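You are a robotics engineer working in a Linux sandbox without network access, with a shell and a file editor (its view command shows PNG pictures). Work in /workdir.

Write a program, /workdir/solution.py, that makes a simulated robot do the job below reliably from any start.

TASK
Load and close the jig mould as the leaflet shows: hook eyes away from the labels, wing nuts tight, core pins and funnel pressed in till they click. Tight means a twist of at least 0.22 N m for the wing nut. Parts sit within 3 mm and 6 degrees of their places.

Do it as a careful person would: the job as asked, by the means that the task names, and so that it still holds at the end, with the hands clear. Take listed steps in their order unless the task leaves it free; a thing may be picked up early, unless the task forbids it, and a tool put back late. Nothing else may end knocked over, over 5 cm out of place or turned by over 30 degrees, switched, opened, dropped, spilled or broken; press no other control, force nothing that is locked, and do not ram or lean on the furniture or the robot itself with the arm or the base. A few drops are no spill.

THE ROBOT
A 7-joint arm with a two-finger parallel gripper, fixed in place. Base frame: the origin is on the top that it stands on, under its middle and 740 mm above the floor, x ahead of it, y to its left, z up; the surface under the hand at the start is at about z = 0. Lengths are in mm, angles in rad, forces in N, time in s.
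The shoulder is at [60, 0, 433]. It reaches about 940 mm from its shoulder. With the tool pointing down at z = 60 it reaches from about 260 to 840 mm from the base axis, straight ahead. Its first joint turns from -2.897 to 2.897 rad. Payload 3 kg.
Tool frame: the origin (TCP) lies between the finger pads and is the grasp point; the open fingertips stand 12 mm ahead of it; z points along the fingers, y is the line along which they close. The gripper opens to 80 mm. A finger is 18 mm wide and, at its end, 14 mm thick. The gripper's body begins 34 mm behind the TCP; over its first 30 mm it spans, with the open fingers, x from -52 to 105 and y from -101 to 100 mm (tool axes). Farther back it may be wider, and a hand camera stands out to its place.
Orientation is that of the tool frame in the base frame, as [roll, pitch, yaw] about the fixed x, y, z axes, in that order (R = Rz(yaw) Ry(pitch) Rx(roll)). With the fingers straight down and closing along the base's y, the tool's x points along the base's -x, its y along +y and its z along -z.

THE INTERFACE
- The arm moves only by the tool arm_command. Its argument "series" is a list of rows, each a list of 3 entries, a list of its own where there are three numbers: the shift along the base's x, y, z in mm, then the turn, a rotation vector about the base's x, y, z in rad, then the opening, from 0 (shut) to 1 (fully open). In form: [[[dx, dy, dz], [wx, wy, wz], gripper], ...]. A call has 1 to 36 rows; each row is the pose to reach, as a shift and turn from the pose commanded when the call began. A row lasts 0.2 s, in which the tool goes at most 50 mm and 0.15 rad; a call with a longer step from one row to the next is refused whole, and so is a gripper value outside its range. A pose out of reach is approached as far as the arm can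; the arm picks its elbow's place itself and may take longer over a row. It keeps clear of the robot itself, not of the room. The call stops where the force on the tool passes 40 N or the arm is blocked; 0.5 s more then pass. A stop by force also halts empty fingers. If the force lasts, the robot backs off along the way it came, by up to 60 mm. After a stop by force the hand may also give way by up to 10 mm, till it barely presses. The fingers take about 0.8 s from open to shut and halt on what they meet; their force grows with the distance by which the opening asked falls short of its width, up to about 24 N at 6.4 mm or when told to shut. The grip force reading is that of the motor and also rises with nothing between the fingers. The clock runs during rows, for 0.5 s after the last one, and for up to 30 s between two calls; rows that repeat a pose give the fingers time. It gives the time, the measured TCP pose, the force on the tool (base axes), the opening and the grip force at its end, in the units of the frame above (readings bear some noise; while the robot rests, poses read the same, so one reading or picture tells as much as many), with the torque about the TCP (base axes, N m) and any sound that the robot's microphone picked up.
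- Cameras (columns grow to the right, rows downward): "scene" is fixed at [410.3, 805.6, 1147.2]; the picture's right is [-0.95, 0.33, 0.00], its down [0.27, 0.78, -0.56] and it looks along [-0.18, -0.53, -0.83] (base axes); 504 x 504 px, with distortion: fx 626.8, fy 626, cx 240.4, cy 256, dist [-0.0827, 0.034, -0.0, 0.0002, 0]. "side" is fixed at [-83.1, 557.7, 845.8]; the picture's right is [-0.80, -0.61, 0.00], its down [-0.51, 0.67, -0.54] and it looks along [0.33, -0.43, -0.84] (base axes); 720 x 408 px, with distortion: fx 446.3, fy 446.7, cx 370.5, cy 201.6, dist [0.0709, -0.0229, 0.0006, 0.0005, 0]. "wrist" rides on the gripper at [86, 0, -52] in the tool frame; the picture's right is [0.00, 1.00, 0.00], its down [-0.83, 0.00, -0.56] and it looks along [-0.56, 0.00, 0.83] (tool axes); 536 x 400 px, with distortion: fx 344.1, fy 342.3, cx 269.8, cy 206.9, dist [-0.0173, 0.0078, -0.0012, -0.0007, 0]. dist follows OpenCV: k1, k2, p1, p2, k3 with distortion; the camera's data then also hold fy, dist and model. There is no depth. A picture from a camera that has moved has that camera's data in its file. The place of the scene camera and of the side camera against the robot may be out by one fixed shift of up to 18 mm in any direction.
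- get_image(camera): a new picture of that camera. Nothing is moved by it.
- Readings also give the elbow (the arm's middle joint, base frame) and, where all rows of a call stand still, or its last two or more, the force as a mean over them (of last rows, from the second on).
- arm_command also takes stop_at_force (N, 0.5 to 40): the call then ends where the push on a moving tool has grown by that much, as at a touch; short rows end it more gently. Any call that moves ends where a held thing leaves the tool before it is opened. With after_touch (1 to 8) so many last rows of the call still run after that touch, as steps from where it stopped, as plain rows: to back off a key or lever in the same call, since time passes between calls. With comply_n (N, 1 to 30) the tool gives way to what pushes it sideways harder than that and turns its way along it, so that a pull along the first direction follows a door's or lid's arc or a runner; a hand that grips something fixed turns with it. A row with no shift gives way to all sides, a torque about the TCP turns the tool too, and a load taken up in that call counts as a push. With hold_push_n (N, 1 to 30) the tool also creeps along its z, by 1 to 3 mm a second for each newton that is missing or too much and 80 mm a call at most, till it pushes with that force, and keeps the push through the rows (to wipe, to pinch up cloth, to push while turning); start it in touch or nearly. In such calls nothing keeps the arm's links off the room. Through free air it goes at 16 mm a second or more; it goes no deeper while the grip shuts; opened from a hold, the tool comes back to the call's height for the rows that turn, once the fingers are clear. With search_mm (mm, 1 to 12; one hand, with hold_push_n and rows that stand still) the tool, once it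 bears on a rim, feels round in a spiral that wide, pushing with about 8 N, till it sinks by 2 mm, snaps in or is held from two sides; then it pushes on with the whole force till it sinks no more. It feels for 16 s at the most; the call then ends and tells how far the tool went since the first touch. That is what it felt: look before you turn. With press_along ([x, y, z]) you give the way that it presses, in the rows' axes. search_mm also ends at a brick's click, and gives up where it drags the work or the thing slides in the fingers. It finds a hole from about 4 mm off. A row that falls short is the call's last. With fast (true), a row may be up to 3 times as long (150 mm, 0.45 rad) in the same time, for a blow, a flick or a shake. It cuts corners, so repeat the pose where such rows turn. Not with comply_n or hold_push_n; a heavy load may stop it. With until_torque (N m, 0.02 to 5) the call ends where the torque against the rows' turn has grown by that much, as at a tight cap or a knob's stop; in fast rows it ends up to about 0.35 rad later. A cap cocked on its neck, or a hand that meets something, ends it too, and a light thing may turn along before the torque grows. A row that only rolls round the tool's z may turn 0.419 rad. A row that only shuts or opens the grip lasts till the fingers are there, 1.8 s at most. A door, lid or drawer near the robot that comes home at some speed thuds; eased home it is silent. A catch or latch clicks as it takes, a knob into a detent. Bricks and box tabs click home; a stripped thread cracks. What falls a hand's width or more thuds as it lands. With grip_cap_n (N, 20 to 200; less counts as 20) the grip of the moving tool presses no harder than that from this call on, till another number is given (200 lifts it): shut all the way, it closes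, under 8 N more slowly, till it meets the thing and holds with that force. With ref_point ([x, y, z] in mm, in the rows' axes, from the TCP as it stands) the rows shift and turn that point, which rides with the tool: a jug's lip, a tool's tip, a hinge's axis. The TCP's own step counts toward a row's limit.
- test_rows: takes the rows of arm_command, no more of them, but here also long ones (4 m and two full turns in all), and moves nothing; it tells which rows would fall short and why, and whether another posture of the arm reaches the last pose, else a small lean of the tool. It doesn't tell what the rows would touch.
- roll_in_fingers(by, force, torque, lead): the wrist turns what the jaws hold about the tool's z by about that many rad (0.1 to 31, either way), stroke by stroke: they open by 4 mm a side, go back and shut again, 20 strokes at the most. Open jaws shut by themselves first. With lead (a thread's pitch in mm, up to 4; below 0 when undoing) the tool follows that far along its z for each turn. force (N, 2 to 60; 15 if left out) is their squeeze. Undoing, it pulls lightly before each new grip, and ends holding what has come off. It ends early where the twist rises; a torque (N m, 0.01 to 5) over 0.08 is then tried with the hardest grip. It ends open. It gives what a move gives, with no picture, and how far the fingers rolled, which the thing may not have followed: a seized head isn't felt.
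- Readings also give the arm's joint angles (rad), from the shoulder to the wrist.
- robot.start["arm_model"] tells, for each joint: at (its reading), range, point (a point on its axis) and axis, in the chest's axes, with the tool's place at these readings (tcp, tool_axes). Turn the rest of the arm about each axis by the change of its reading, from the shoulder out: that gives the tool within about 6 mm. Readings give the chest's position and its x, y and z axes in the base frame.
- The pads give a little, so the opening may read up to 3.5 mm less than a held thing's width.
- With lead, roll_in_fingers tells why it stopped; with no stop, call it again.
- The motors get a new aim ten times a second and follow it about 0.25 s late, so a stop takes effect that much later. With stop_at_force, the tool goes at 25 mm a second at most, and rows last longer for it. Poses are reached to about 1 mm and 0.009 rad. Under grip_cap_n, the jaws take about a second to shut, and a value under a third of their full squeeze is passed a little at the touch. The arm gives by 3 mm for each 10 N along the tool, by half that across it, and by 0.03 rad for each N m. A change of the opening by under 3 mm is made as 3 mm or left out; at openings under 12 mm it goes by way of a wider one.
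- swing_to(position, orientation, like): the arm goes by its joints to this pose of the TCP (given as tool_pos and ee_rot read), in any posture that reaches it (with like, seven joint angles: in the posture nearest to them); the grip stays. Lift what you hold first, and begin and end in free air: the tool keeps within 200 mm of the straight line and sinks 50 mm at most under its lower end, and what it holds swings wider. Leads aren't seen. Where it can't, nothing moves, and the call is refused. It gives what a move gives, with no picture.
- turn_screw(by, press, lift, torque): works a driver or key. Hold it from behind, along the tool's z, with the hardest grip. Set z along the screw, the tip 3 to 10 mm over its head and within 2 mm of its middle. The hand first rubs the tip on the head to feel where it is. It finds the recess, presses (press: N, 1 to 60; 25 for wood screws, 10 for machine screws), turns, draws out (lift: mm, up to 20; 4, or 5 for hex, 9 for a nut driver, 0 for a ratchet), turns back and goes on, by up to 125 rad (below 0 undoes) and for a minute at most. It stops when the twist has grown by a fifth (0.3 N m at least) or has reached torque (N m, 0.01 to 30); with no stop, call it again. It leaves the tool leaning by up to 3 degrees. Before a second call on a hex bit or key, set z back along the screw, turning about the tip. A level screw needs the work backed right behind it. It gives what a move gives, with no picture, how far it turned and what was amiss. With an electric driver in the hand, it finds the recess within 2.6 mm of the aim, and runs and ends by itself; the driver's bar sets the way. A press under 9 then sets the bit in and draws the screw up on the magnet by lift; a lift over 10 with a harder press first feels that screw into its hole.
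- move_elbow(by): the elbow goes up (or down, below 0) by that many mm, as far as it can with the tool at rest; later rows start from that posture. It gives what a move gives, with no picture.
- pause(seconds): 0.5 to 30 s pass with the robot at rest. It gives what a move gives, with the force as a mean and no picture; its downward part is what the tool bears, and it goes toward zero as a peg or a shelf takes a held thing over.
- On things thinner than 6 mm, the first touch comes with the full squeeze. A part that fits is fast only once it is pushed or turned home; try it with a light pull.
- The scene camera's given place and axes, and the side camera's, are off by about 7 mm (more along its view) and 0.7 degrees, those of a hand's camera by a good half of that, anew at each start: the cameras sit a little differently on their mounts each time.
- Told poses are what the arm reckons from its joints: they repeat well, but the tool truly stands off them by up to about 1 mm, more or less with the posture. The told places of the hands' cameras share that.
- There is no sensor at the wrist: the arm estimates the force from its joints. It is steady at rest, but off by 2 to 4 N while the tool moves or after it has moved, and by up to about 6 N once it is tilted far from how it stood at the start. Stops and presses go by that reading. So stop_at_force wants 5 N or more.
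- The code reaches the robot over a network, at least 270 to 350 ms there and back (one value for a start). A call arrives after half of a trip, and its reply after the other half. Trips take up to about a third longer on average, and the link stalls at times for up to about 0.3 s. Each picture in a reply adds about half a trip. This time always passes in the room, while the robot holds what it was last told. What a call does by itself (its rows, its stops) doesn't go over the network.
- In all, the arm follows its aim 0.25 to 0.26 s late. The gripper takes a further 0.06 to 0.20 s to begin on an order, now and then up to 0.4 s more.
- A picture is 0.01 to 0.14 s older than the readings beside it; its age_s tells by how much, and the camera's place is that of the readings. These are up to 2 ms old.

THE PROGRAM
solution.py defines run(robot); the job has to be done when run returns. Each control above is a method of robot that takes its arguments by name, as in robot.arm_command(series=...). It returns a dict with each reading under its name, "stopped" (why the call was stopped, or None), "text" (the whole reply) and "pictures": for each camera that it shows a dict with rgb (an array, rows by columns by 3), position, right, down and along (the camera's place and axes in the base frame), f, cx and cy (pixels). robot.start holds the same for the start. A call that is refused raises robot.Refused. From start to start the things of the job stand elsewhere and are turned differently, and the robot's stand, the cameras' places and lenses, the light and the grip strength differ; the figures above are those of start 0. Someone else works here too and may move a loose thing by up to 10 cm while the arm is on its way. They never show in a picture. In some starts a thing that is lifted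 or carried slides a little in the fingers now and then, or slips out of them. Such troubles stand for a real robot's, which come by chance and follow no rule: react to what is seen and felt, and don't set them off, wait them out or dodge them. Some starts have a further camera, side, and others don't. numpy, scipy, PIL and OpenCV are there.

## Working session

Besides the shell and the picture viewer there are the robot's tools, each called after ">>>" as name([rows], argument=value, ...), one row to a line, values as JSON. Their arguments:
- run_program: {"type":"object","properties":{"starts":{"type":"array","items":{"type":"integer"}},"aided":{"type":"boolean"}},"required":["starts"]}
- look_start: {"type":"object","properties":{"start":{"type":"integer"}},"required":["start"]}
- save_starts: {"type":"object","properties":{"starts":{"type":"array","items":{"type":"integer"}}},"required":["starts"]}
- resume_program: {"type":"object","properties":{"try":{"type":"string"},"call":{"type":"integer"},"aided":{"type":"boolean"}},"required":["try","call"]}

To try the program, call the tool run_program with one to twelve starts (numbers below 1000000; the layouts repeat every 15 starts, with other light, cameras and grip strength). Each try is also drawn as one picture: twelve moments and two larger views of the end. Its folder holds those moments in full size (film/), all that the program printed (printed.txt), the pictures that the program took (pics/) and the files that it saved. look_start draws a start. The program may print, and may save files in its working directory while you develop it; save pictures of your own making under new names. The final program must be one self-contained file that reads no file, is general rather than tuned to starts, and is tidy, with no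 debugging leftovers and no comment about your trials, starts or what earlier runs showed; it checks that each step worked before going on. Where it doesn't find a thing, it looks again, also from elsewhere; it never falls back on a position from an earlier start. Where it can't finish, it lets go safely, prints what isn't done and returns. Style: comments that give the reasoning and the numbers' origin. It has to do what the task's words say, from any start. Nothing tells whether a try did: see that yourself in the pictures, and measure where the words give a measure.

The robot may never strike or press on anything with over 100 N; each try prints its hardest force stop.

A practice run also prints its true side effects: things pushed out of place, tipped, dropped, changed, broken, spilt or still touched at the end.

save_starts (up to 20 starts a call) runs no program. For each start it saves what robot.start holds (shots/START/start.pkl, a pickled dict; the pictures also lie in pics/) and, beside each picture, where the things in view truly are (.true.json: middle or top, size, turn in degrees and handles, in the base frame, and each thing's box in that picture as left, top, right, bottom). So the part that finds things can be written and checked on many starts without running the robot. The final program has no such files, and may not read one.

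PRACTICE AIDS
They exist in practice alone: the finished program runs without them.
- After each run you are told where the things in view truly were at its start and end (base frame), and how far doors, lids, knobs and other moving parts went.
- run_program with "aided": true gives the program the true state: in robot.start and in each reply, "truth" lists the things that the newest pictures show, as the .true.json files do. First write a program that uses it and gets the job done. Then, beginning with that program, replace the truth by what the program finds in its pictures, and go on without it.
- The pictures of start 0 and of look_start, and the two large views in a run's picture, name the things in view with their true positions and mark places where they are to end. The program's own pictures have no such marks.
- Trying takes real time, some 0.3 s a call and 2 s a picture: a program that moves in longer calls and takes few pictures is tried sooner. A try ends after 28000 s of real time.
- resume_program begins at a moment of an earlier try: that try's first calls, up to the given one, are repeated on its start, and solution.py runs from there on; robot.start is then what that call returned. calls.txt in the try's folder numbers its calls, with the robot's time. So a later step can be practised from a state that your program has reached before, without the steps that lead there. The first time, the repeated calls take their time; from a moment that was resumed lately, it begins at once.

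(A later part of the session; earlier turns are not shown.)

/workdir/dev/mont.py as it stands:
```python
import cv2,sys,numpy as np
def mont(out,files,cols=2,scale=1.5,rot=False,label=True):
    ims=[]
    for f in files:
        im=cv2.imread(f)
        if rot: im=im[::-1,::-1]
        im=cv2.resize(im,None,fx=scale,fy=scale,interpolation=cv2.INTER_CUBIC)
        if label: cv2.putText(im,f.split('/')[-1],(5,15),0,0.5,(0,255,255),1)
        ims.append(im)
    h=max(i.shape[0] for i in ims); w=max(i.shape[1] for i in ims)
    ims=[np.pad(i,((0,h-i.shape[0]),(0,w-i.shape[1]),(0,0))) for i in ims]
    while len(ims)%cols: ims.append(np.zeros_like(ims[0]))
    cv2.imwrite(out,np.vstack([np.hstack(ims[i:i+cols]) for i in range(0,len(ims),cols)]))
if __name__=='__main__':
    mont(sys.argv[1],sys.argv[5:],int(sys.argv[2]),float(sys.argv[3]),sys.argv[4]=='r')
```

View /workdir/view/m1.png

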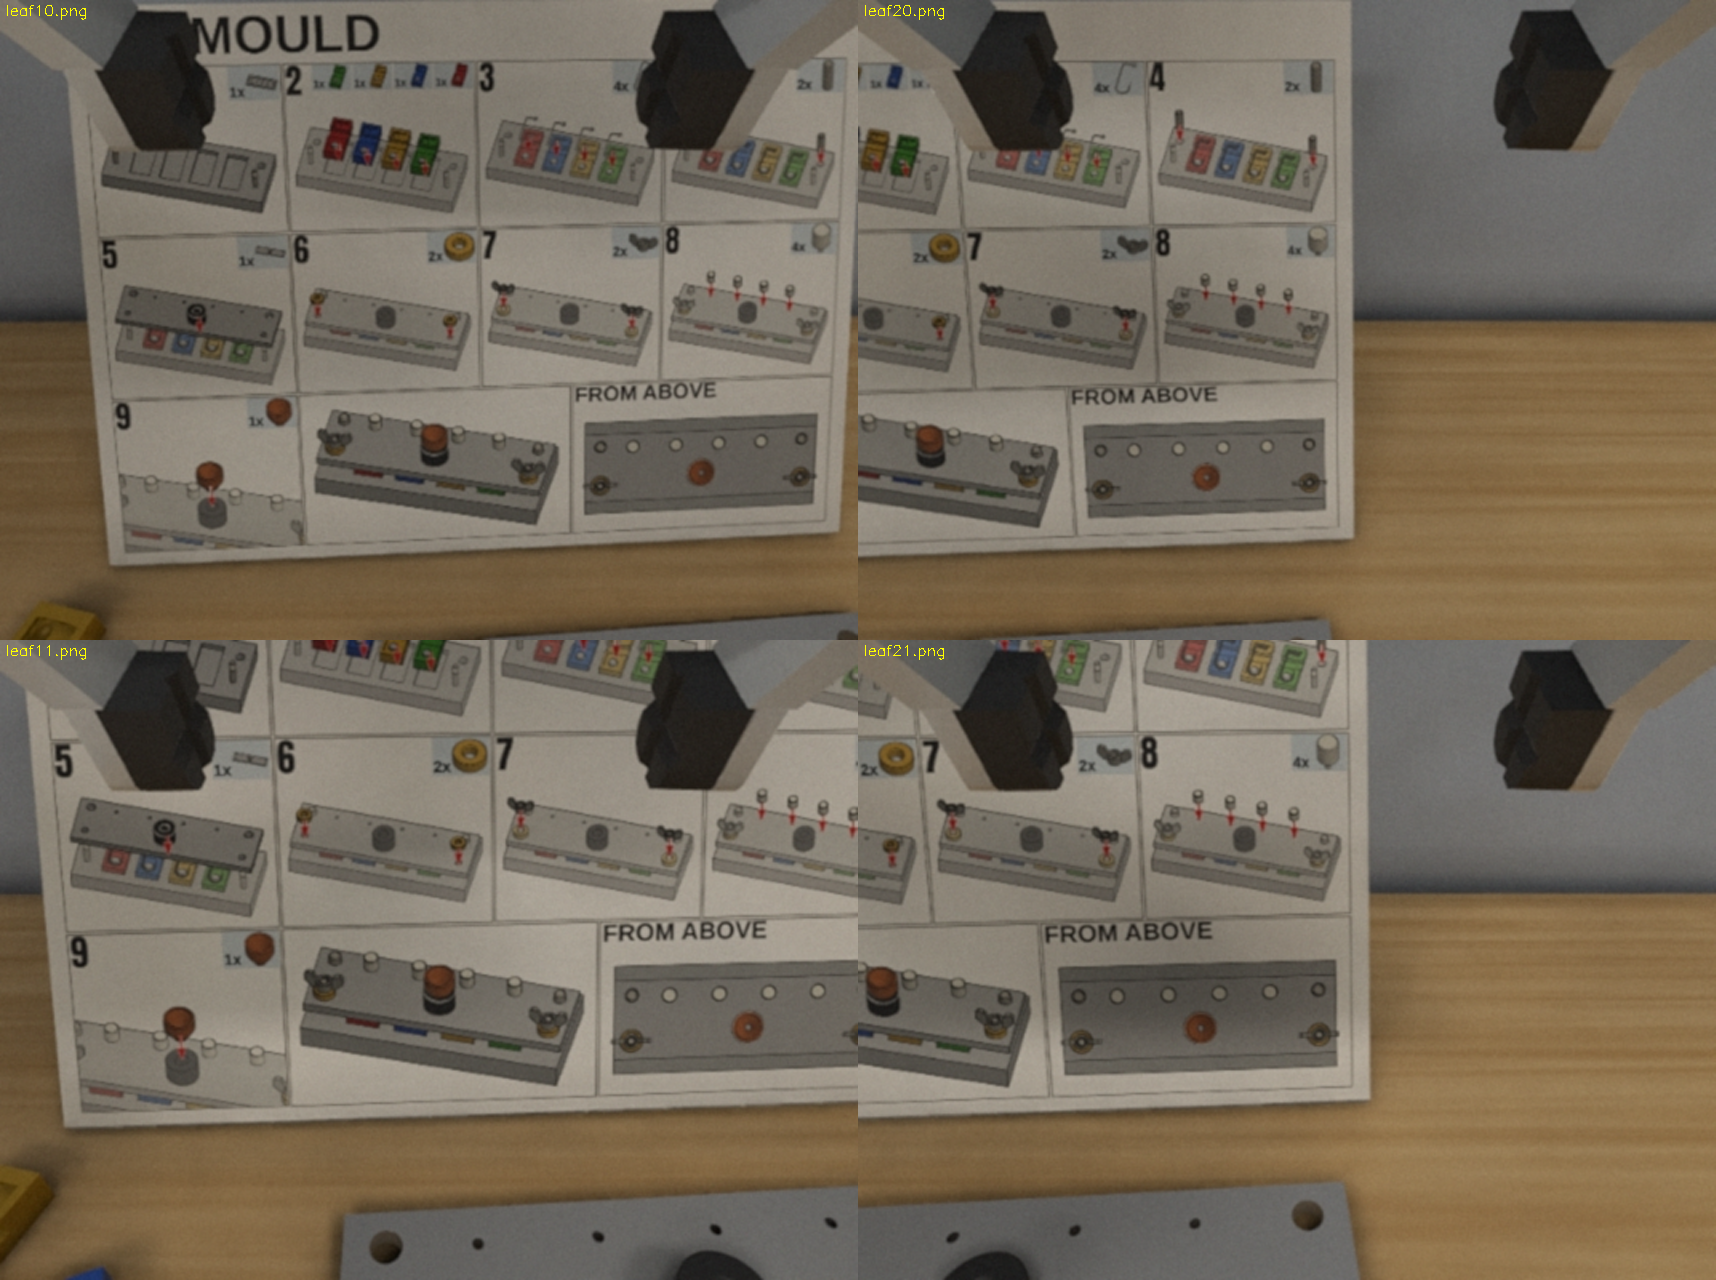

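View /workdir/view/m2.png

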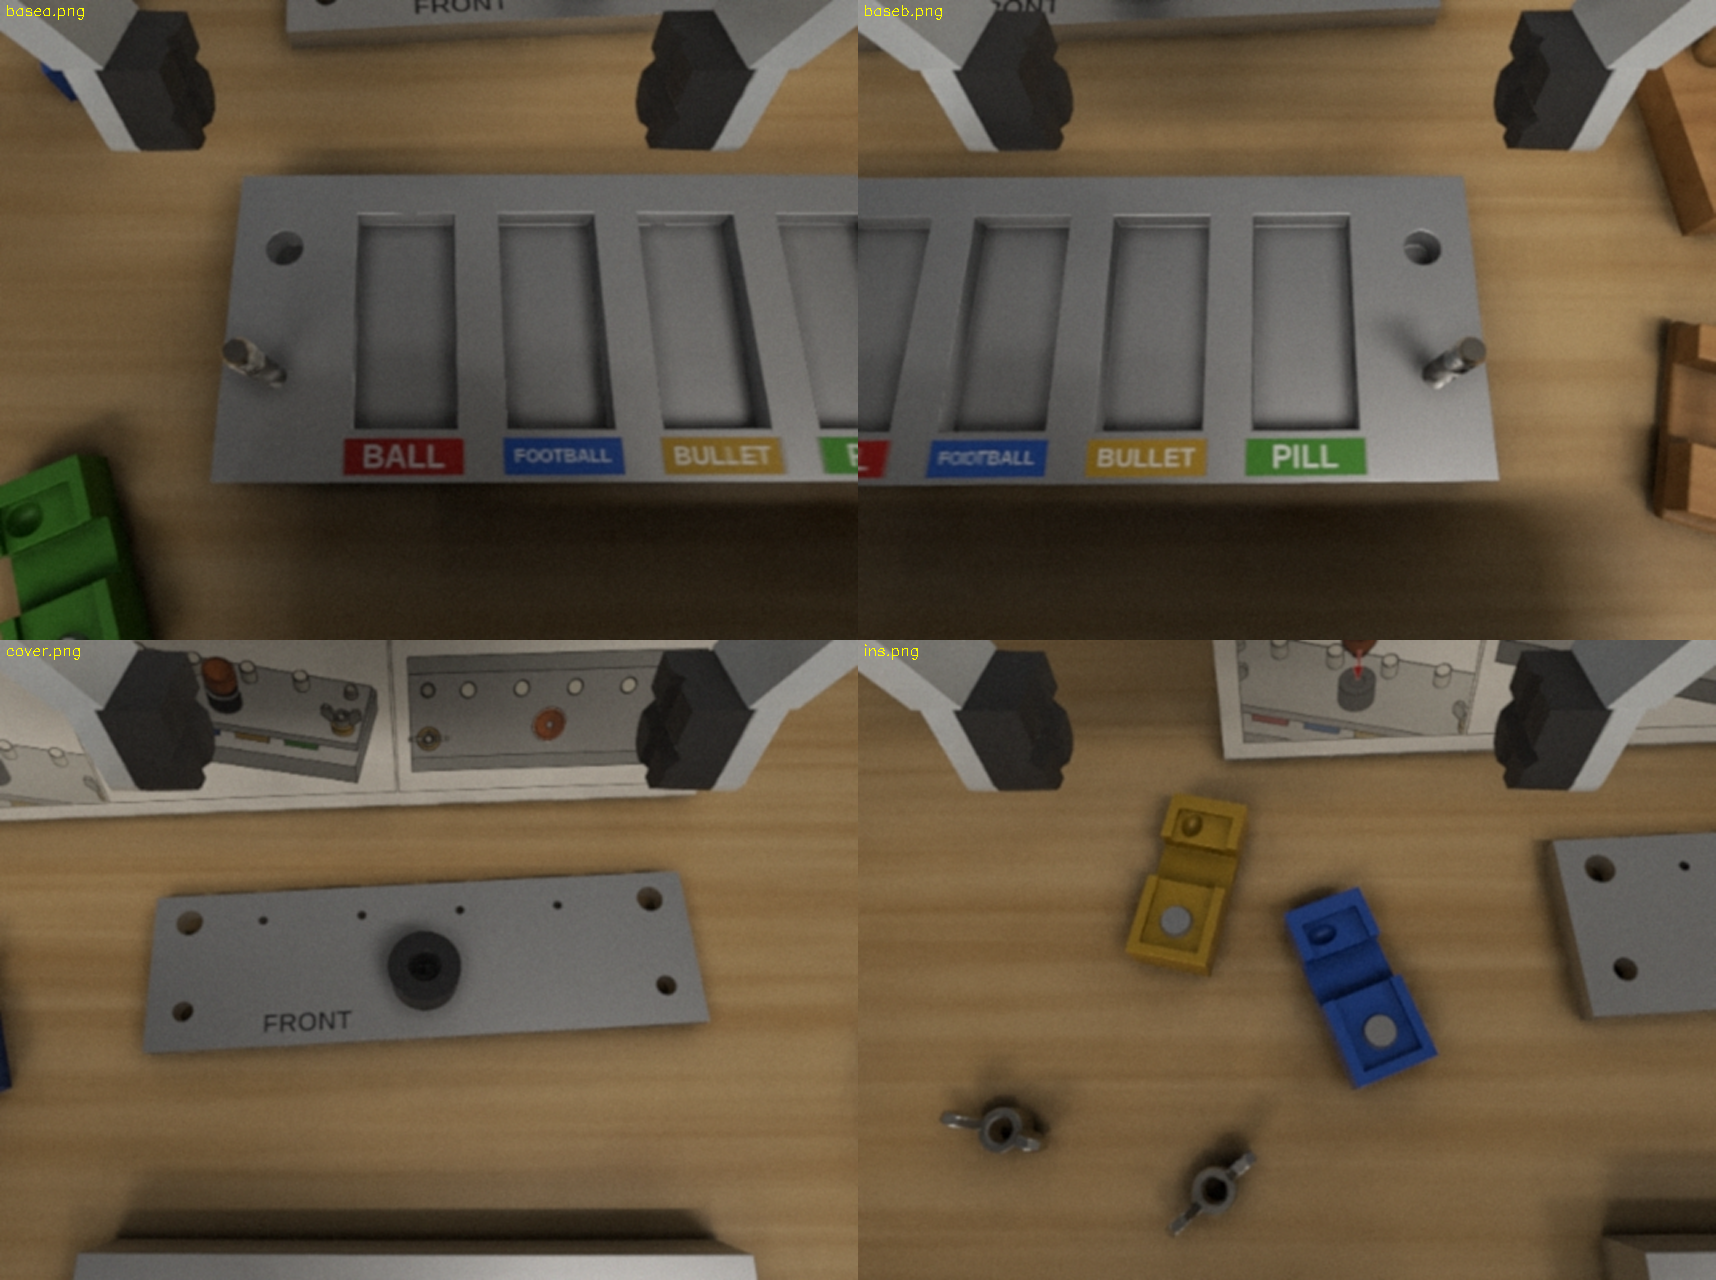

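View /workdir/view/m3.png

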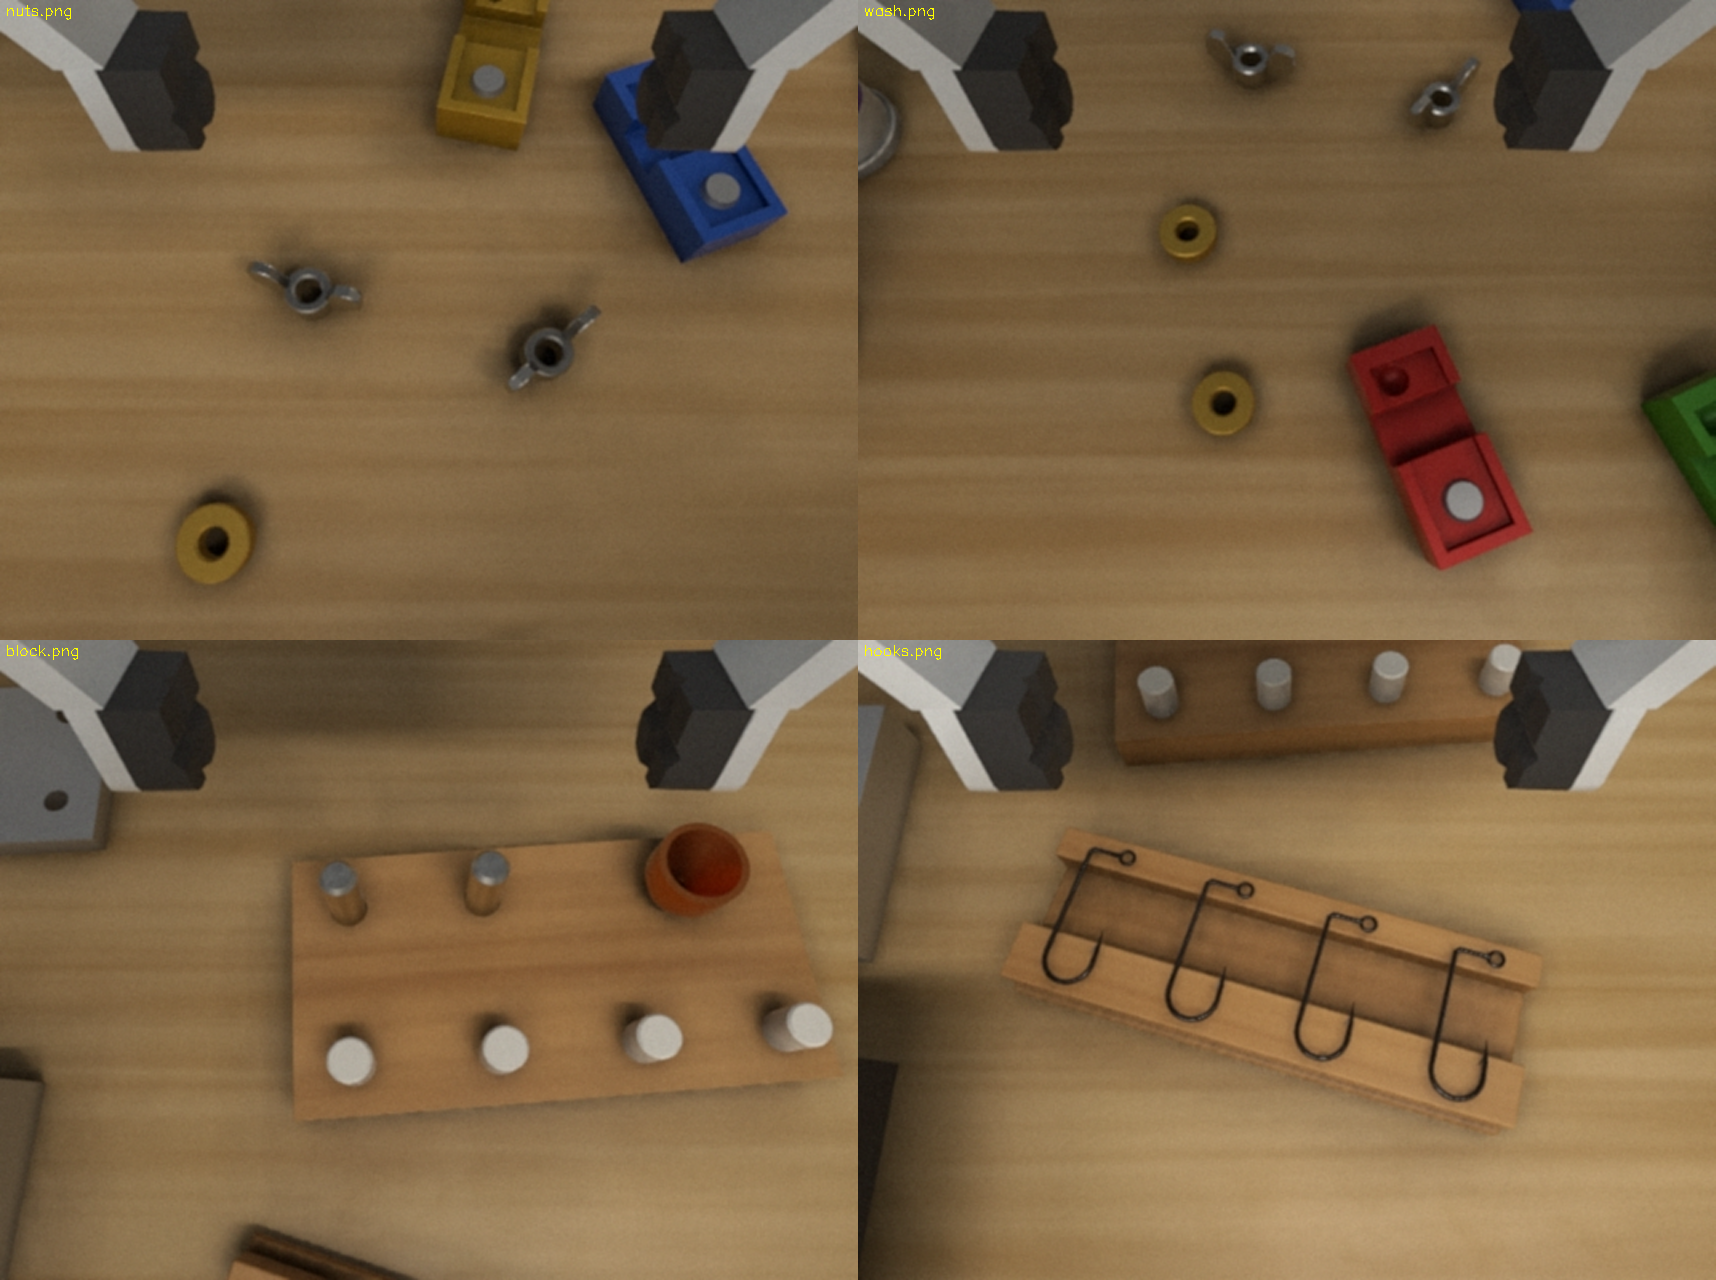

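```bash
cd /workdir; python3 -c "
import pickle
for n in ['block','hooks','ins','basea','nuts']:
    d=pickle.load(open(f'runs/002_start0/{n}.pkl','rb'))
    print(n,d['text'],d['taken'],{k:v for k,v in d['pictures']['wrist'].items() if k!='rgb'})
    t=d['truth']
    print(type(t))
    for x in (t if isinstance(t,list) else t.items()): print('  ',x)
"; ls pics; ls runs
```

```text
block taken  {'position': array([ 284.8, -201.7,  202.6]), 'right': array([-0.0086,  1.    , -0.0017]), 'down': array([0.9567, 0.0087, 0.2909]), 'along': array([ 2.909e-01,  9.000e-04, -9.567e-01]), 'f': 344.1, 'cx': 269.8, 'cy': 206.9, 'fy': 342.3, 'dist': array([-0.0173,  0.0078, -0.0012, -0.0007,  0.    ]), 'model': 'radial', 'age_s': 0.122}
<class 'list'>
   {'name': 'mould base', 'centre': [245.0, 65.0, 32.0], 'size': [260.0, 104.0, 63.0], 'yaw': -90.0, 'tilt': 0, 'foot_top_z': [0.0, 63.0]}
   {'name': 'cavity insert', 'centre': [176.0, 350.0, 9.0], 'size': [32.0, 72.0, 18.0], 'yaw': -70.0, 'tilt': 0, 'foot_top_z': [0.0, 18.0]}
   {'name': 'heavy jig hook', 'centre': [206.0, -156.0, 19.0], 'size': [21.0, 56.0, 3.0], 'yaw': -107.0, 'tilt': 0, 'foot_top_z': [18.0, 21.0]}
   {'name': 'cavity insert', 'centre': [388.0, 281.0, 9.0], 'size': [32.0, 72.0, 18.0], 'yaw': -69.0, 'tilt': 0, 'foot_top_z': [0.0, 18.0]}
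   {'name': 'heavy jig hook', 'centre': [192.0, -202.0, 19.0], 'size': [21.0, 56.0, 3.0], 'yaw': -107.0, 'tilt': 0, 'foot_top_z': [18.0, 21.0]}
   {'name': 'cavity insert', 'centre': [433.0, 347.0, 9.0], 'size': [32.0, 72.0, 18.0], 'yaw': -102.0, 'tilt': 0, 'foot_top_z': [0.0, 18.0]}
   {'name': 'heavy jig hook', 'centre': [178.0, -248.0, 19.0], 'size': [21.0, 56.0, 3.0], 'yaw': -107.0, 'tilt': 0, 'foot_top_z': [18.0, 21.0]}
   {'name': 'cavity insert', 'centre': [162.0, 242.0, 9.0], 'size': [32.0, 72.0, 18.0], 'yaw': -67.0, 'tilt': 0, 'foot_top_z': [0.0, 18.0]}
   {'name': 'heavy jig hook', 'centre': [165.0, -294.0, 19.0], 'size': [21.0, 56.0, 3.0], 'yaw': -107.0, 'tilt': 0, 'foot_top_z': [18.0, 21.0]}
   {'name': 'dowel pin', 'centre': [358.0, -174.0, 27.0], 'size': [12.0, 12.0, 40.0], 'yaw': -85.0, 'tilt': 0, 'foot_top_z': [7.0, 47.0]}
   {'name': 'dowel pin', 'centre': [361.0, -222.0, 27.0], 'size': [12.0, 12.0, 40.0], 'yaw': -85.0, 'tilt': 0, 'foot_top_z': [7.0, 47.0]}
   {'name': 'mould cover', 'centre': [421.0, 62.0, 16.0], 'size': [260.0, 76.0, 32.0], 'yaw': -87.0, 'tilt': 0, 'foot_top_z': [0.0, 32.0]}
   {'name': 'thick washer', 'centre': [190.0, 421.0, 4.0], 'size': [22.0, 22.0, 8.0], 'yaw': -96.0, 'tilt': 0, 'foot_top_z': [0.0, 8.0]}
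   {'name': 'thick washer', 'centre': [256.0, 437.0, 4.0], 'size': [22.0, 22.0, 8.0], 'yaw': -118.0, 'tilt': 0, 'foot_top_z': [0.0, 8.0]}
   {'name': 'wing nut', 'centre': [314.0, 334.0, 11.0], 'size': [38.0, 16.0, 21.0], 'yaw': -49.0, 'tilt': 0, 'foot_top_z': [0.0, 21.0]}
   {'name': 'wing nut', 'centre': [335.0, 413.0, 11.0], 'size': [38.0, 16.0, 21.0], 'yaw': -106.0, 'tilt': 0, 'foot_top_z': [0.0, 21.0]}
hooks taken  {'position': array([ 132.3, -230.5,  211.5]), 'right': array([-2.5e-03,  1.0e+00,  6.0e-04]), 'down': array([0.957 , 0.0022, 0.2901]), 'along': array([ 0.29  ,  0.0013, -0.957 ]), 'f': 344.1, 'cx': 269.8, 'cy': 206.9, 'fy': 342.3, 'dist': array([-0.0173,  0.0078, -0.0012, -0.0007,  0.    ]), 'model': 'radial', 'age_s': 0.115}
<class 'list'>
   {'name': 'mould base', 'centre': [245.0, 65.0, 32.0], 'size': [260.0, 104.0, 63.0], 'yaw': -90.0, 'tilt': 0, 'foot_top_z': [0.0, 63.0]}
   {'name': 'cavity insert', 'centre': [176.0, 350.0, 9.0], 'size': [32.0, 72.0, 18.0], 'yaw': -70.0, 'tilt': 0, 'foot_top_z': [0.0, 18.0]}
   {'name': 'heavy jig hook', 'centre': [206.0, -156.0, 19.0], 'size': [21.0, 56.0, 3.0], 'yaw': -107.0, 'tilt': 0, 'foot_top_z': [18.0, 21.0]}
   {'name': 'cavity insert', 'centre': [388.0, 281.0, 9.0], 'size': [32.0, 72.0, 18.0], 'yaw': -69.0, 'tilt': 0, 'foot_top_z': [0.0, 18.0]}
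   {'name': 'heavy jig hook', 'centre': [192.0, -202.0, 19.0], 'size': [21.0, 56.0, 3.0], 'yaw': -107.0, 'tilt': 0, 'foot_top_z': [18.0, 21.0]}
   {'name': 'cavity insert', 'centre': [433.0, 347.0, 9.0], 'size': [32.0, 72.0, 18.0], 'yaw': -102.0, 'tilt': 0, 'foot_top_z': [0.0, 18.0]}
   {'name': 'heavy jig hook', 'centre': [178.0, -248.0, 19.0], 'size': [21.0, 56.0, 3.0], 'yaw': -107.0, 'tilt': 0, 'foot_top_z': [18.0, 21.0]}
   {'name': 'cavity insert', 'centre': [162.0, 242.0, 9.0], 'size': [32.0, 72.0, 18.0], 'yaw': -67.0, 'tilt': 0, 'foot_top_z': [0.0, 18.0]}
   {'name': 'heavy jig hook', 'centre': [165.0, -294.0, 19.0], 'size': [21.0, 56.0, 3.0], 'yaw': -107.0, 'tilt': 0, 'foot_top_z': [18.0, 21.0]}
   {'name': 'dowel pin', 'centre': [358.0, -174.0, 27.0], 'size': [12.0, 12.0, 40.0], 'yaw': -85.0, 'tilt': 0, 'foot_top_z': [7.0, 47.0]}
   {'name': 'dowel pin', 'centre': [361.0, -222.0, 27.0], 'size': [12.0, 12.0, 40.0], 'yaw': -85.0, 'tilt': 0, 'foot_top_z': [7.0, 47.0]}
   {'name': 'mould cover', 'centre': [421.0, 62.0, 16.0], 'size': [260.0, 76.0, 32.0], 'yaw': -87.0, 'tilt': 0, 'foot_top_z': [0.0, 32.0]}
   {'name': 'thick washer', 'centre': [190.0, 421.0, 4.0], 'size': [22.0, 22.0, 8.0], 'yaw': -96.0, 'tilt': 0, 'foot_top_z': [0.0, 8.0]}
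   {'name': 'thick washer', 'centre': [256.0, 437.0, 4.0], 'size': [22.0, 22.0, 8.0], 'yaw': -118.0, 'tilt': 0, 'foot_top_z': [0.0, 8.0]}
   {'name': 'wing nut', 'centre': [314.0, 334.0, 11.0], 'size': [38.0, 16.0, 21.0], 'yaw': -49.0, 'tilt': 0, 'foot_top_z': [0.0, 21.0]}
   {'name': 'wing nut', 'centre': [335.0, 413.0, 11.0], 'size': [38.0, 16.0, 21.0], 'yaw': -106.0, 'tilt': 0, 'foot_top_z': [0.0, 21.0]}
ins taken  {'position': array([337. , 308.7, 220.8]), 'right': array([0.0017, 1.    , 0.0037]), 'down': array([ 0.9567, -0.0027,  0.291 ]), 'along': array([ 0.291 ,  0.003 , -0.9567]), 'f': 344.1, 'cx': 269.8, 'cy': 206.9, 'fy': 342.3, 'dist': array([-0.0173,  0.0078, -0.0012, -0.0007,  0.    ]), 'model': 'radial', 'age_s': 0.11}
<class 'list'>
   {'name': 'mould base', 'centre': [245.0, 65.0, 32.0], 'size': [260.0, 104.0, 63.0], 'yaw': -90.0, 'tilt': 0, 'foot_top_z': [0.0, 63.0]}
   {'name': 'cavity insert', 'centre': [176.0, 350.0, 9.0], 'size': [32.0, 72.0, 18.0], 'yaw': -70.0, 'tilt': 0, 'foot_top_z': [0.0, 18.0]}
   {'name': 'heavy jig hook', 'centre': [206.0, -156.0, 19.0], 'size': [21.0, 56.0, 3.0], 'yaw': -107.0, 'tilt': 0, 'foot_top_z': [18.0, 21.0]}
   {'name': 'cavity insert', 'centre': [388.0, 281.0, 9.0], 'size': [32.0, 72.0, 18.0], 'yaw': -69.0, 'tilt': 0, 'foot_top_z': [0.0, 18.0]}
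   {'name': 'heavy jig hook', 'centre': [192.0, -202.0, 19.0], 'size': [21.0, 56.0, 3.0], 'yaw': -107.0, 'tilt': 0, 'foot_top_z': [18.0, 21.0]}
   {'name': 'cavity insert', 'centre': [433.0, 347.0, 9.0], 'size': [32.0, 72.0, 18.0], 'yaw': -102.0, 'tilt': 0, 'foot_top_z': [0.0, 18.0]}
   {'name': 'heavy jig hook', 'centre': [178.0, -248.0, 19.0], 'size': [21.0, 56.0, 3.0], 'yaw': -107.0, 'tilt': 0, 'foot_top_z': [18.0, 21.0]}
   {'name': 'cavity insert', 'centre': [162.0, 242.0, 9.0], 'size': [32.0, 72.0, 18.0], 'yaw': -67.0, 'tilt': 0, 'foot_top_z': [0.0, 18.0]}
   {'name': 'heavy jig hook', 'centre': [165.0, -294.0, 19.0], 'size': [21.0, 56.0, 3.0], 'yaw': -107.0, 'tilt': 0, 'foot_top_z': [18.0, 21.0]}
   {'name': 'dowel pin', 'centre': [358.0, -174.0, 27.0], 'size': [12.0, 12.0, 40.0], 'yaw': -85.0, 'tilt': 0, 'foot_top_z': [7.0, 47.0]}
   {'name': 'dowel pin', 'centre': [361.0, -222.0, 27.0], 'size': [12.0, 12.0, 40.0], 'yaw': -85.0, 'tilt': 0, 'foot_top_z': [7.0, 47.0]}
   {'name': 'mould cover', 'centre': [421.0, 62.0, 16.0], 'size': [260.0, 76.0, 32.0], 'yaw': -87.0, 'tilt': 0, 'foot_top_z': [0.0, 32.0]}
   {'name': 'thick washer', 'centre': [190.0, 421.0, 4.0], 'size': [22.0, 22.0, 8.0], 'yaw': -96.0, 'tilt': 0, 'foot_top_z': [0.0, 8.0]}
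   {'name': 'thick washer', 'centre': [256.0, 437.0, 4.0], 'size': [22.0, 22.0, 8.0], 'yaw': -118.0, 'tilt': 0, 'foot_top_z': [0.0, 8.0]}
   {'name': 'wing nut', 'centre': [314.0, 334.0, 11.0], 'size': [38.0, 16.0, 21.0], 'yaw': -49.0, 'tilt': 0, 'foot_top_z': [0.0, 21.0]}
   {'name': 'wing nut', 'centre': [335.0, 413.0, 11.0], 'size': [38.0, 16.0, 21.0], 'yaw': -106.0, 'tilt': 0, 'foot_top_z': [0.0, 21.0]}
basea taken  {'position': array([193.4, 129. , 197.1]), 'right': array([-0.003 ,  1.    ,  0.0047]), 'down': array([0.9576, 0.0016, 0.2882]), 'along': array([ 0.2882,  0.0054, -0.9576]), 'f': 344.1, 'cx': 269.8, 'cy': 206.9, 'fy': 342.3, 'dist': array([-0.0173,  0.0078, -0.0012, -0.0007,  0.    ]), 'model': 'radial', 'age_s': 0.098}
<class 'list'>
   {'name': 'mould base', 'centre': [245.0, 65.0, 32.0], 'size': [260.0, 104.0, 63.0], 'yaw': -90.0, 'tilt': 0, 'foot_top_z': [0.0, 63.0]}
   {'name': 'cavity insert', 'centre': [176.0, 350.0, 9.0], 'size': [32.0, 72.0, 18.0], 'yaw': -70.0, 'tilt': 0, 'foot_top_z': [0.0, 18.0]}
   {'name': 'heavy jig hook', 'centre': [206.0, -156.0, 19.0], 'size': [21.0, 56.0, 3.0], 'yaw': -107.0, 'tilt': 0, 'foot_top_z': [18.0, 21.0]}
   {'name': 'cavity insert', 'centre': [388.0, 281.0, 9.0], 'size': [32.0, 72.0, 18.0], 'yaw': -69.0, 'tilt': 0, 'foot_top_z': [0.0, 18.0]}
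   {'name': 'heavy jig hook', 'centre': [192.0, -202.0, 19.0], 'size': [21.0, 56.0, 3.0], 'yaw': -107.0, 'tilt': 0, 'foot_top_z': [18.0, 21.0]}
   {'name': 'cavity insert', 'centre': [433.0, 347.0, 9.0], 'size': [32.0, 72.0, 18.0], 'yaw': -102.0, 'tilt': 0, 'foot_top_z': [0.0, 18.0]}
   {'name': 'heavy jig hook', 'centre': [178.0, -248.0, 19.0], 'size': [21.0, 56.0, 3.0], 'yaw': -107.0, 'tilt': 0, 'foot_top_z': [18.0, 21.0]}
   {'name': 'cavity insert', 'centre': [162.0, 242.0, 9.0], 'size': [32.0, 72.0, 18.0], 'yaw': -67.0, 'tilt': 0, 'foot_top_z': [0.0, 18.0]}
   {'name': 'heavy jig hook', 'centre': [165.0, -294.0, 19.0], 'size': [21.0, 56.0, 3.0], 'yaw': -107.0, 'tilt': 0, 'foot_top_z': [18.0, 21.0]}
   {'name': 'dowel pin', 'centre': [358.0, -174.0, 27.0], 'size': [12.0, 12.0, 40.0], 'yaw': -85.0, 'tilt': 0, 'foot_top_z': [7.0, 47.0]}
   {'name': 'dowel pin', 'centre': [361.0, -222.0, 27.0], 'size': [12.0, 12.0, 40.0], 'yaw': -85.0, 'tilt': 0, 'foot_top_z': [7.0, 47.0]}
   {'name': 'mould cover', 'centre': [421.0, 62.0, 16.0], 'size': [260.0, 76.0, 32.0], 'yaw': -87.0, 'tilt': 0, 'foot_top_z': [0.0, 32.0]}
   {'name': 'thick washer', 'centre': [190.0, 421.0, 4.0], 'size': [22.0, 22.0, 8.0], 'yaw': -96.0, 'tilt': 0, 'foot_top_z': [0.0, 8.0]}
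   {'name': 'thick washer', 'centre': [256.0, 437.0, 4.0], 'size': [22.0, 22.0, 8.0], 'yaw': -118.0, 'tilt': 0, 'foot_top_z': [0.0, 8.0]}
   {'name': 'wing nut', 'centre': [314.0, 334.0, 11.0], 'size': [38.0, 16.0, 21.0], 'yaw': -49.0, 'tilt': 0, 'foot_top_z': [0.0, 21.0]}
   {'name': 'wing nut', 'centre': [335.0, 413.0, 11.0], 'size': [38.0, 16.0, 21.0], 'yaw': -106.0, 'tilt': 0, 'foot_top_z': [0.0, 21.0]}
nuts taken  {'position': array([273.5, 374.1, 182.8]), 'right': array([-0.0069,  1.    , -0.0036]), 'down': array([0.9577, 0.0077, 0.2879]), 'along': array([ 0.2879, -0.0015, -0.9577]), 'f': 344.1, 'cx': 269.8, 'cy': 206.9, 'fy': 342.3, 'dist': array([-0.0173,  0.0078, -0.0012, -0.0007,  0.    ]), 'model': 'radial', 'age_s': 0.091}
<class 'list'>
   {'name': 'mould base', 'centre': [245.0, 65.0, 32.0], 'size': [260.0, 104.0, 63.0], 'yaw': -90.0, 'tilt': 0, 'foot_top_z': [0.0, 63.0]}
   {'name': 'cavity insert', 'centre': [176.0, 350.0, 9.0], 'size': [32.0, 72.0, 18.0], 'yaw': -70.0, 'tilt': 0, 'foot_top_z': [0.0, 18.0]}
   {'name': 'heavy jig hook', 'centre': [206.0, -156.0, 19.0], 'size': [21.0, 56.0, 3.0], 'yaw': -107.0, 'tilt': 0, 'foot_top_z': [18.0, 21.0]}
   {'name': 'cavity insert', 'centre': [388.0, 281.0, 9.0], 'size': [32.0, 72.0, 18.0], 'yaw': -69.0, 'tilt': 0, 'foot_top_z': [0.0, 18.0]}
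   {'name': 'heavy jig hook', 'centre': [192.0, -202.0, 19.0], 'size': [21.0, 56.0, 3.0], 'yaw': -107.0, 'tilt': 0, 'foot_top_z': [18.0, 21.0]}
   {'name': 'cavity insert', 'centre': [433.0, 347.0, 9.0], 'size': [32.0, 72.0, 18.0], 'yaw': -102.0, 'tilt': 0, 'foot_top_z': [0.0, 18.0]}
   {'name': 'heavy jig hook', 'centre': [178.0, -248.0, 19.0], 'size': [21.0, 56.0, 3.0], 'yaw': -107.0, 'tilt': 0, 'foot_top_z': [18.0, 21.0]}
   {'name': 'cavity insert', 'centre': [162.0, 242.0, 9.0], 'size': [32.0, 72.0, 18.0], 'yaw': -67.0, 'tilt': 0, 'foot_top_z': [0.0, 18.0]}
   {'name': 'heavy jig hook', 'centre': [165.0, -294.0, 19.0], 'size': [21.0, 56.0, 3.0], 'yaw': -107.0, 'tilt': 0, 'foot_top_z': [18.0, 21.0]}
   {'name': 'dowel pin', 'centre': [358.0, -174.0, 27.0], 'size': [12.0, 12.0, 40.0], 'yaw': -85.0, 'tilt': 0, 'foot_top_z': [7.0, 47.0]}
   {'name': 'dowel pin', 'centre': [361.0, -222.0, 27.0], 'size': [12.0, 12.0, 40.0], 'yaw': -85.0, 'tilt': 0, 'foot_top_z': [7.0, 47.0]}
   {'name': 'mould cover', 'centre': [421.0, 62.0, 16.0], 'size': [260.0, 76.0, 32.0], 'yaw': -87.0, 'tilt': 0, 'foot_top_z': [0.0, 32.0]}
   {'name': 'thick washer', 'centre': [190.0, 421.0, 4.0], 'size': [22.0, 22.0, 8.0], 'yaw': -96.0, 'tilt': 0, 'foot_top_z': [0.0, 8.0]}
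   {'name': 'thick washer', 'centre': [256.0, 437.0, 4.0], 'size': [22.0, 22.0, 8.0], 'yaw': -118.0, 'tilt': 0, 'foot_top_z': [0.0, 8.0]}
   {'name': 'wing nut', 'centre': [314.0, 334.0, 11.0], 'size': [38.0, 16.0, 21.0], 'yaw': -49.0, 'tilt': 0, 'foot_top_z': [0.0, 21.0]}
   {'name': 'wing nut', 'centre': [335.0, 413.0, 11.0], 'size': [38.0, 16.0, 21.0], 'yaw': -106.0, 'tilt': 0, 'foot_top_z': [0.0, 21.0]}
002_start0
```

>>> look_start(start=11)

```text
time_s: 0.0
tool_pos: [372.4, -270.8, 249.6]
ee_rot: [-3.141, 0.0, -3.141]
force: [0.0, 0.0, 0.0]
torque: [0.0, 0.0, 0.0]
width: 80.1
gripper_force: 0.2
joint angles: [-0.71, -0.049, -0.003, 2.683, 0.0, 0.508, -0.714]
elbow: [111.0, -44.1, 752.8]
chest position: [0.1, 0.0, 433.0]
chest axes: [[1.0, 0.0, 0.0], [0.0, 1.0, 0.0], [0.0, 0.0, 1.0]]
pictures: runs/003_start11/pics/000_scene.png, runs/003_start11/pics/000_wrist.png, runs/003_start11/pics/000_side.png
```

```bash
cd /workdir; cat > dev/kin.py <<'EOF'
import numpy as np, pickle
from scipy.spatial.transform import Rotation as Rot
from scipy.optimize import least_squares
st=pickle.load(open('/workdir/shots/0/start.pkl','rb'))
M=st['arm_model']; C=np.array(st['chest position'])
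AT=np.array(M['at']); RG=np.array(M['range']); PT=np.array(M['point'])+C; AX=np.array(M['axis']); AX/=np.linalg.norm(AX,axis=1)[:,None]
def fk(q,all=False):
    R=np.eye(3); t=np.zeros(3); pts=[];axs=[]
    for i in range(7):
        pts.append(R@PT[i]+t); axs.append(R@AX[i])
        Ri=Rot.from_rotvec(AX[i]*(q[i]-AT[i])).as_matrix()
        t=R@(PT[i]-Ri@PT[i])+t; R=R@Ri
    p=R@(np.array(M['tcp'])+C)+t; Rt=R@np.array(M['tool_axes']).T
    return (p,Rt,np.array(pts),np.array(axs)) if all else (p,Rt)
def down(yaw=0.0, lean=0.0):
    R0=np.array([[-1,0,0],[0,1,0],[0,0,-1.0]])
    return Rot.from_euler('z',yaw).as_matrix()@R0@Rot.from_euler('y',lean).as_matrix()
def ik(p,R,q0,w=0.5,margin=0.03):
    def f(q):
        pp,RR=fk(q)
        return np.r_[pp-p,300*Rot.from_matrix(RR@R.T).as_rotvec(),w*(q-q0)]
    q0=np.array(q0,float)
    s=least_squares(f,np.clip(q0,RG[:,0]+margin+1e-3,RG[:,1]-margin-1e-3),bounds=(RG[:,0]+margin,RG[:,1]-margin))
    return s.x,np.linalg.norm(s.fun[:6])
if __name__=='__main__':
    for q,p in [([-0.853, -0.442, 0.251, 2.894, 0.162, 0.684, -0.75],[329.7, -199.8, 299.7]),([2.353, 0.88, -2.032, 2.852, 0.93, 1.033, -0.487],[379.4, 59.7, 300.8]),([-1.353, -0.864, 1.955, 2.951, 1.461, 0.969, -0.892],[259.8, 0.5, 122.4])]:
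        print(fk(q)[0]-p)
    np.set_printoptions(precision=2,suppress=True,linewidth=150)
    for y in (-50,0,65,180):
      for z in (30,60,100,140,200):
        out=[]
        for q0 in ([0,0.3,0,2.8,0,0,0],[-1.3,-0.6,1.9,2.9,1.4,0.6,-0.8],[1.3,-0.6,-1.9,2.9,-1.4,0.6,0.8]):
            q,e=ik(np.array([230,y,z]),down(),q0); P=fk(q,True)[2]
            out.append(f'{q} e{e:.1f} el{P[3].round()}')
        print(y,z,*out,sep='\n    ')
EOF
python3 dev/kin.py; python3 - <<'EOF'
import sys; sys.path.insert(0,'/workdir/dev')
from mont import mont
mont('/workdir/view/w.png',[f'/workdir/shots/{i}/pics/000_wrist.png' for i in range(12)],4,0.9,True)
import json
for i in range(4): print(open(f'/workdir/shots/{i}/pics/000_wrist.json').read())
EOF
```

```text
[-0.20881573  0.18133976  0.07761796]
[-0.13899978  0.09565027  0.0135101 ]
[-0.20459052  0.13409607 -0.14702448]
-50
    30
    [-0.29  0.76 -0.    3.01 -0.   -0.55 -0.29] e27.4 el[325. -78. 606.]
    [-1.61 -1.16  2.47  2.91  2.38  0.98 -1.44] e0.0 el[124. 313. 500.]
    [ 1.3  -1.   -2.5   2.87 -2.36  0.79  1.07] e0.0 el[  27. -303.  549.]
-50
    60
    [-0.74  0.72  0.53  3.01  0.7  -0.55 -0.92] e29.8 el[ 282. -145.  623.]
    [-1.58 -1.05  2.37  2.98  2.29  0.94 -1.43] e0.0 el[119. 304. 538.]
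    [ 1.25 -0.88 -2.41  2.94 -2.28  0.74  1.05] e0.0 el[  22. -286.  586.]
-50
    100
    [-1.05  0.66  0.93  3.01  1.2  -0.55 -1.34] e30.0 el[ 233. -169.  652.]
    [-1.88 -0.6   2.31  3.01  2.14  0.52 -1.68] e0.0 el[186. 195. 663.]
    [ 1.31 -0.6  -2.31  3.01 -2.14  0.52  1.1 ] e0.0 el[  60. -232.  663.]
-50
    140
    [ 0.38  0.16 -0.21  3.01  2.12  0.04 -1.95] e0.0 el[186.  32. 732.]
    [-2.66 -0.17  2.83  3.01  2.12  0.06 -1.94] e1.8 el[187.  39. 731.]
    [ 2.08 -0.17 -2.83  3.01 -2.12  0.06  1.37] e1.9 el[ 146. -102.  731.]
-50
    200
    [ 0.73 -1.51 -1.69  3.01 -1.57  1.59  0.6 ] e72.8 el[-120. -272.  441.]
    [-1.31 -1.51  1.69  3.01  1.57  1.59 -1.17] e72.7 el[ 56. 327. 442.]
    [ 0.73 -1.52 -1.69  3.01 -1.57  1.59  0.6 ] e72.8 el[-120. -272.  441.]
0
    30
    [-0.    0.77  0.    3.01  0.   -0.55 -0.  ] e31.5 el[338.  -0. 604.]
    [-1.44 -1.07  2.5   2.9   2.39  0.89 -1.25] e0.0 el[ 69. 313. 526.]
    [ 1.44 -1.07 -2.5   2.9  -2.39  0.89  1.25] e0.0 el[  68. -313.  526.]
0
    60
    [ 0.46  0.73 -0.54  3.01 -0.73 -0.55  0.66] e34.4 el[315.  79. 621.]
    [-1.39 -0.96  2.4   2.97  2.31  0.84 -1.24] e0.0 el[ 63. 299. 564.]
    [ 1.39 -0.96 -2.4   2.97 -2.31  0.84  1.24] e0.0 el[  63. -299.  564.]
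0
    100
    [-1.18  0.45  0.61  2.97 -2.25  0.33  1.65] e0.0 el[ 179. -167.  687.]
    [-1.68 -0.55  2.37  3.01  2.18  0.46 -1.47] e0.0 el[140. 207. 672.]
    [ 1.68 -0.55 -2.37  3.01 -2.18  0.46  1.47] e0.0 el[ 140. -207.  672.]
0
    140
    [-0.62  0.16  0.18  3.01 -2.2   0.03  1.75] e0.0 el[174. -64. 732.]
    [-2.37 -0.17  2.83  3.01  2.21  0.06 -1.74] e2.9 el[172.  74. 731.]
    [ 2.37 -0.17 -2.83  3.01 -2.21  0.06  1.74] e2.9 el[172. -74. 731.]
0
    200
    [ 1.64  0.31 -1.96  3.01 -2.29 -0.38  1.98] e0.0 el[131.  70. 744.]
    [-1.02 -1.55  1.69  3.01  1.57  1.63 -0.88] e78.6 el[-37. 312. 431.]
    [ 1.02 -1.55 -1.69  3.01 -1.57  1.63  0.88] e78.6 el[ -37. -312.  430.]
65
    30
    [ 0.36  0.75  0.    3.01  0.   -0.55  0.36] e24.8 el[317.  98. 608.]
    [-1.27 -0.98  2.5   2.86  2.34  0.76 -1.02] e0.0 el[ 17. 300. 554.]
    [ 1.67 -1.19 -2.46  2.9  -2.38  1.01  1.49] e0.0 el[ 143. -310.  492.]
65
    60
    [ 0.81  0.72 -0.52  3.01 -0.68 -0.55  0.98] e26.7 el[270. 161. 624.]
    [-1.21 -0.86  2.41  2.93  2.26  0.71 -1.  ] e0.0 el[ 14. 282. 592.]
    [ 1.64 -1.08 -2.36  2.97 -2.28  0.96  1.49] e0.0 el[ 138. -302.  530.]
65
    100
    [ 1.12  0.66 -0.92  3.01 -1.19 -0.55  1.41] e27.0 el[220. 181. 653.]
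    [-1.17 -0.64  2.27  3.01  2.11  0.56 -0.98] e0.0 el[ 27. 238. 654.]
    [ 1.9  -0.64 -2.27  3.01 -2.11  0.56  1.7 ] e0.0 el[ 194. -199.  655.]
65
    140
    [-0.33  0.16  0.24  3.01 -2.06  0.04  1.97] e0.0 el[188. -23. 732.]
    [-2.01 -0.17  2.83  3.01  2.07  0.06 -1.24] e1.2 el[137. 108. 731.]
    [ 2.73 -0.17 -2.83  3.01 -2.07  0.06  1.97] e1.2 el[189. -29. 731.]
65
    200
    [-0.66 -1.49  1.68  3.01  1.57  1.56 -0.52] e68.8 el[-140.  258.  448.]
    [-0.66 -1.49  1.68  3.01  1.57  1.56 -0.52] e68.8 el[-140.  258.  448.]
    [ 1.39 -1.5  -1.68  3.01 -1.57  1.56  1.25] e68.9 el[  83. -325.  448.]
180
    30
    [ 0.56  0.77  0.3   2.89  0.41 -0.53  0.41] e0.0 el[281. 166. 606.]
    [-1.12 -0.88  2.5   2.7   2.13  0.57 -0.64] e0.0 el[-20. 279. 583.]
    [ 2.14 -1.36 -2.31  2.79 -2.22  1.14  1.86] e0.0 el[ 284. -237.  444.]
180
    60
    [ 0.57  0.62  0.32  2.96  0.43 -0.45  0.44] e0.0 el[254. 154. 646.]
    [-1.08 -0.77  2.43  2.77  2.04  0.53 -0.59] e0.0 el[-18. 258. 617.]
    [ 2.14 -1.25 -2.22  2.85 -2.12  1.09  1.88] e0.0 el[ 286. -230.  484.]
180
    100
    [ 1.21  0.44 -0.56  3.01 -0.77 -0.33  1.43] e0.0 el[171. 169. 689.]
    [-1.   -0.59  2.32  2.86  1.87  0.44 -0.49] e0.0 el[-10. 220. 665.]
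    [ 2.13 -1.08 -2.08  2.91 -1.96  0.98  1.89] e0.0 el[ 278. -215.  546.]
180
    140
    [ 0.83  0.16 -0.34  3.01 -1.22 -0.06  1.71] e0.0 el[167.  76. 732.]
    [-0.86 -0.36  2.12  2.96  1.59  0.3  -0.3 ] e0.0 el[ 14. 160. 714.]
    [ 2.07 -0.85 -1.89  2.97 -1.74  0.81  1.85] e0.0 el[ 251. -186.  621.]
180
    200
    [-0.22 -1.29  1.63  3.01  1.57  1.3  -0.08] e14.5 el[-219.  148.  517.]
    [-0.22 -1.29  1.63  3.01  1.57  1.3  -0.08] e14.5 el[-219.  148.  516.]
    [ 1.85 -1.29 -1.63  3.01 -1.57  1.3   1.7 ] e14.6 el[ 223. -270.  516.]
{"position": [130.5, -360.2, 302.5], "right": [-0.0021, 1.0, 0.0], "down": [0.8282, 0.0017, 0.5605], "along": [0.5605, 0.0012, -0.8282], "f": 344.1, "cx": 269.8, "cy": 206.9, "fy": 342.3, "dist": [-0.0173, 0.0078, -0.0012, -0.0007, 0], "model": "radial", "age_s": 0.12}
{"position": [283.4, -304.1, 322.0], "right": [-0.0016, 1.0, 0.0003], "down": [0.8272, 0.0012, 0.5618], "along": [0.5618, 0.0011, -0.8272], "f": 344.1, "cx": 269.8, "cy": 206.9, "fy": 342.3, "dist": [-0.0173, 0.0078, -0.0012, -0.0007, 0], "model": "radial", "age_s": 0.038}
{"position": [95.9, -375.5, 372.6], "right": [-0.0007, 1.0, 0.001], "down": [0.8276, -0.0001, 0.5613], "along": [0.5613, 0.0012, -0.8276], "f": 344.1, "cx": 269.8, "cy": 206.9, "fy": 342.3, "dist": [-0.0173, 0.0078, -0.0012, -0.0007, 0], "model": "radial", "age_s": 0.026}
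{"position": [81.5, -385.0, 397.7], "right": [0.0002, 1.0, 0.0011], "down": [0.8264, -0.0008, 0.563], "along": [0.563, 0.0008, -0.8264], "f": 344.1, "cx": 269.8, "cy": 206.9, "fy": 342.3, "dist": [-0.0173, 0.0078, -0.0012, -0.0007, 0], "model": "radial", "age_s": 0.022}
```

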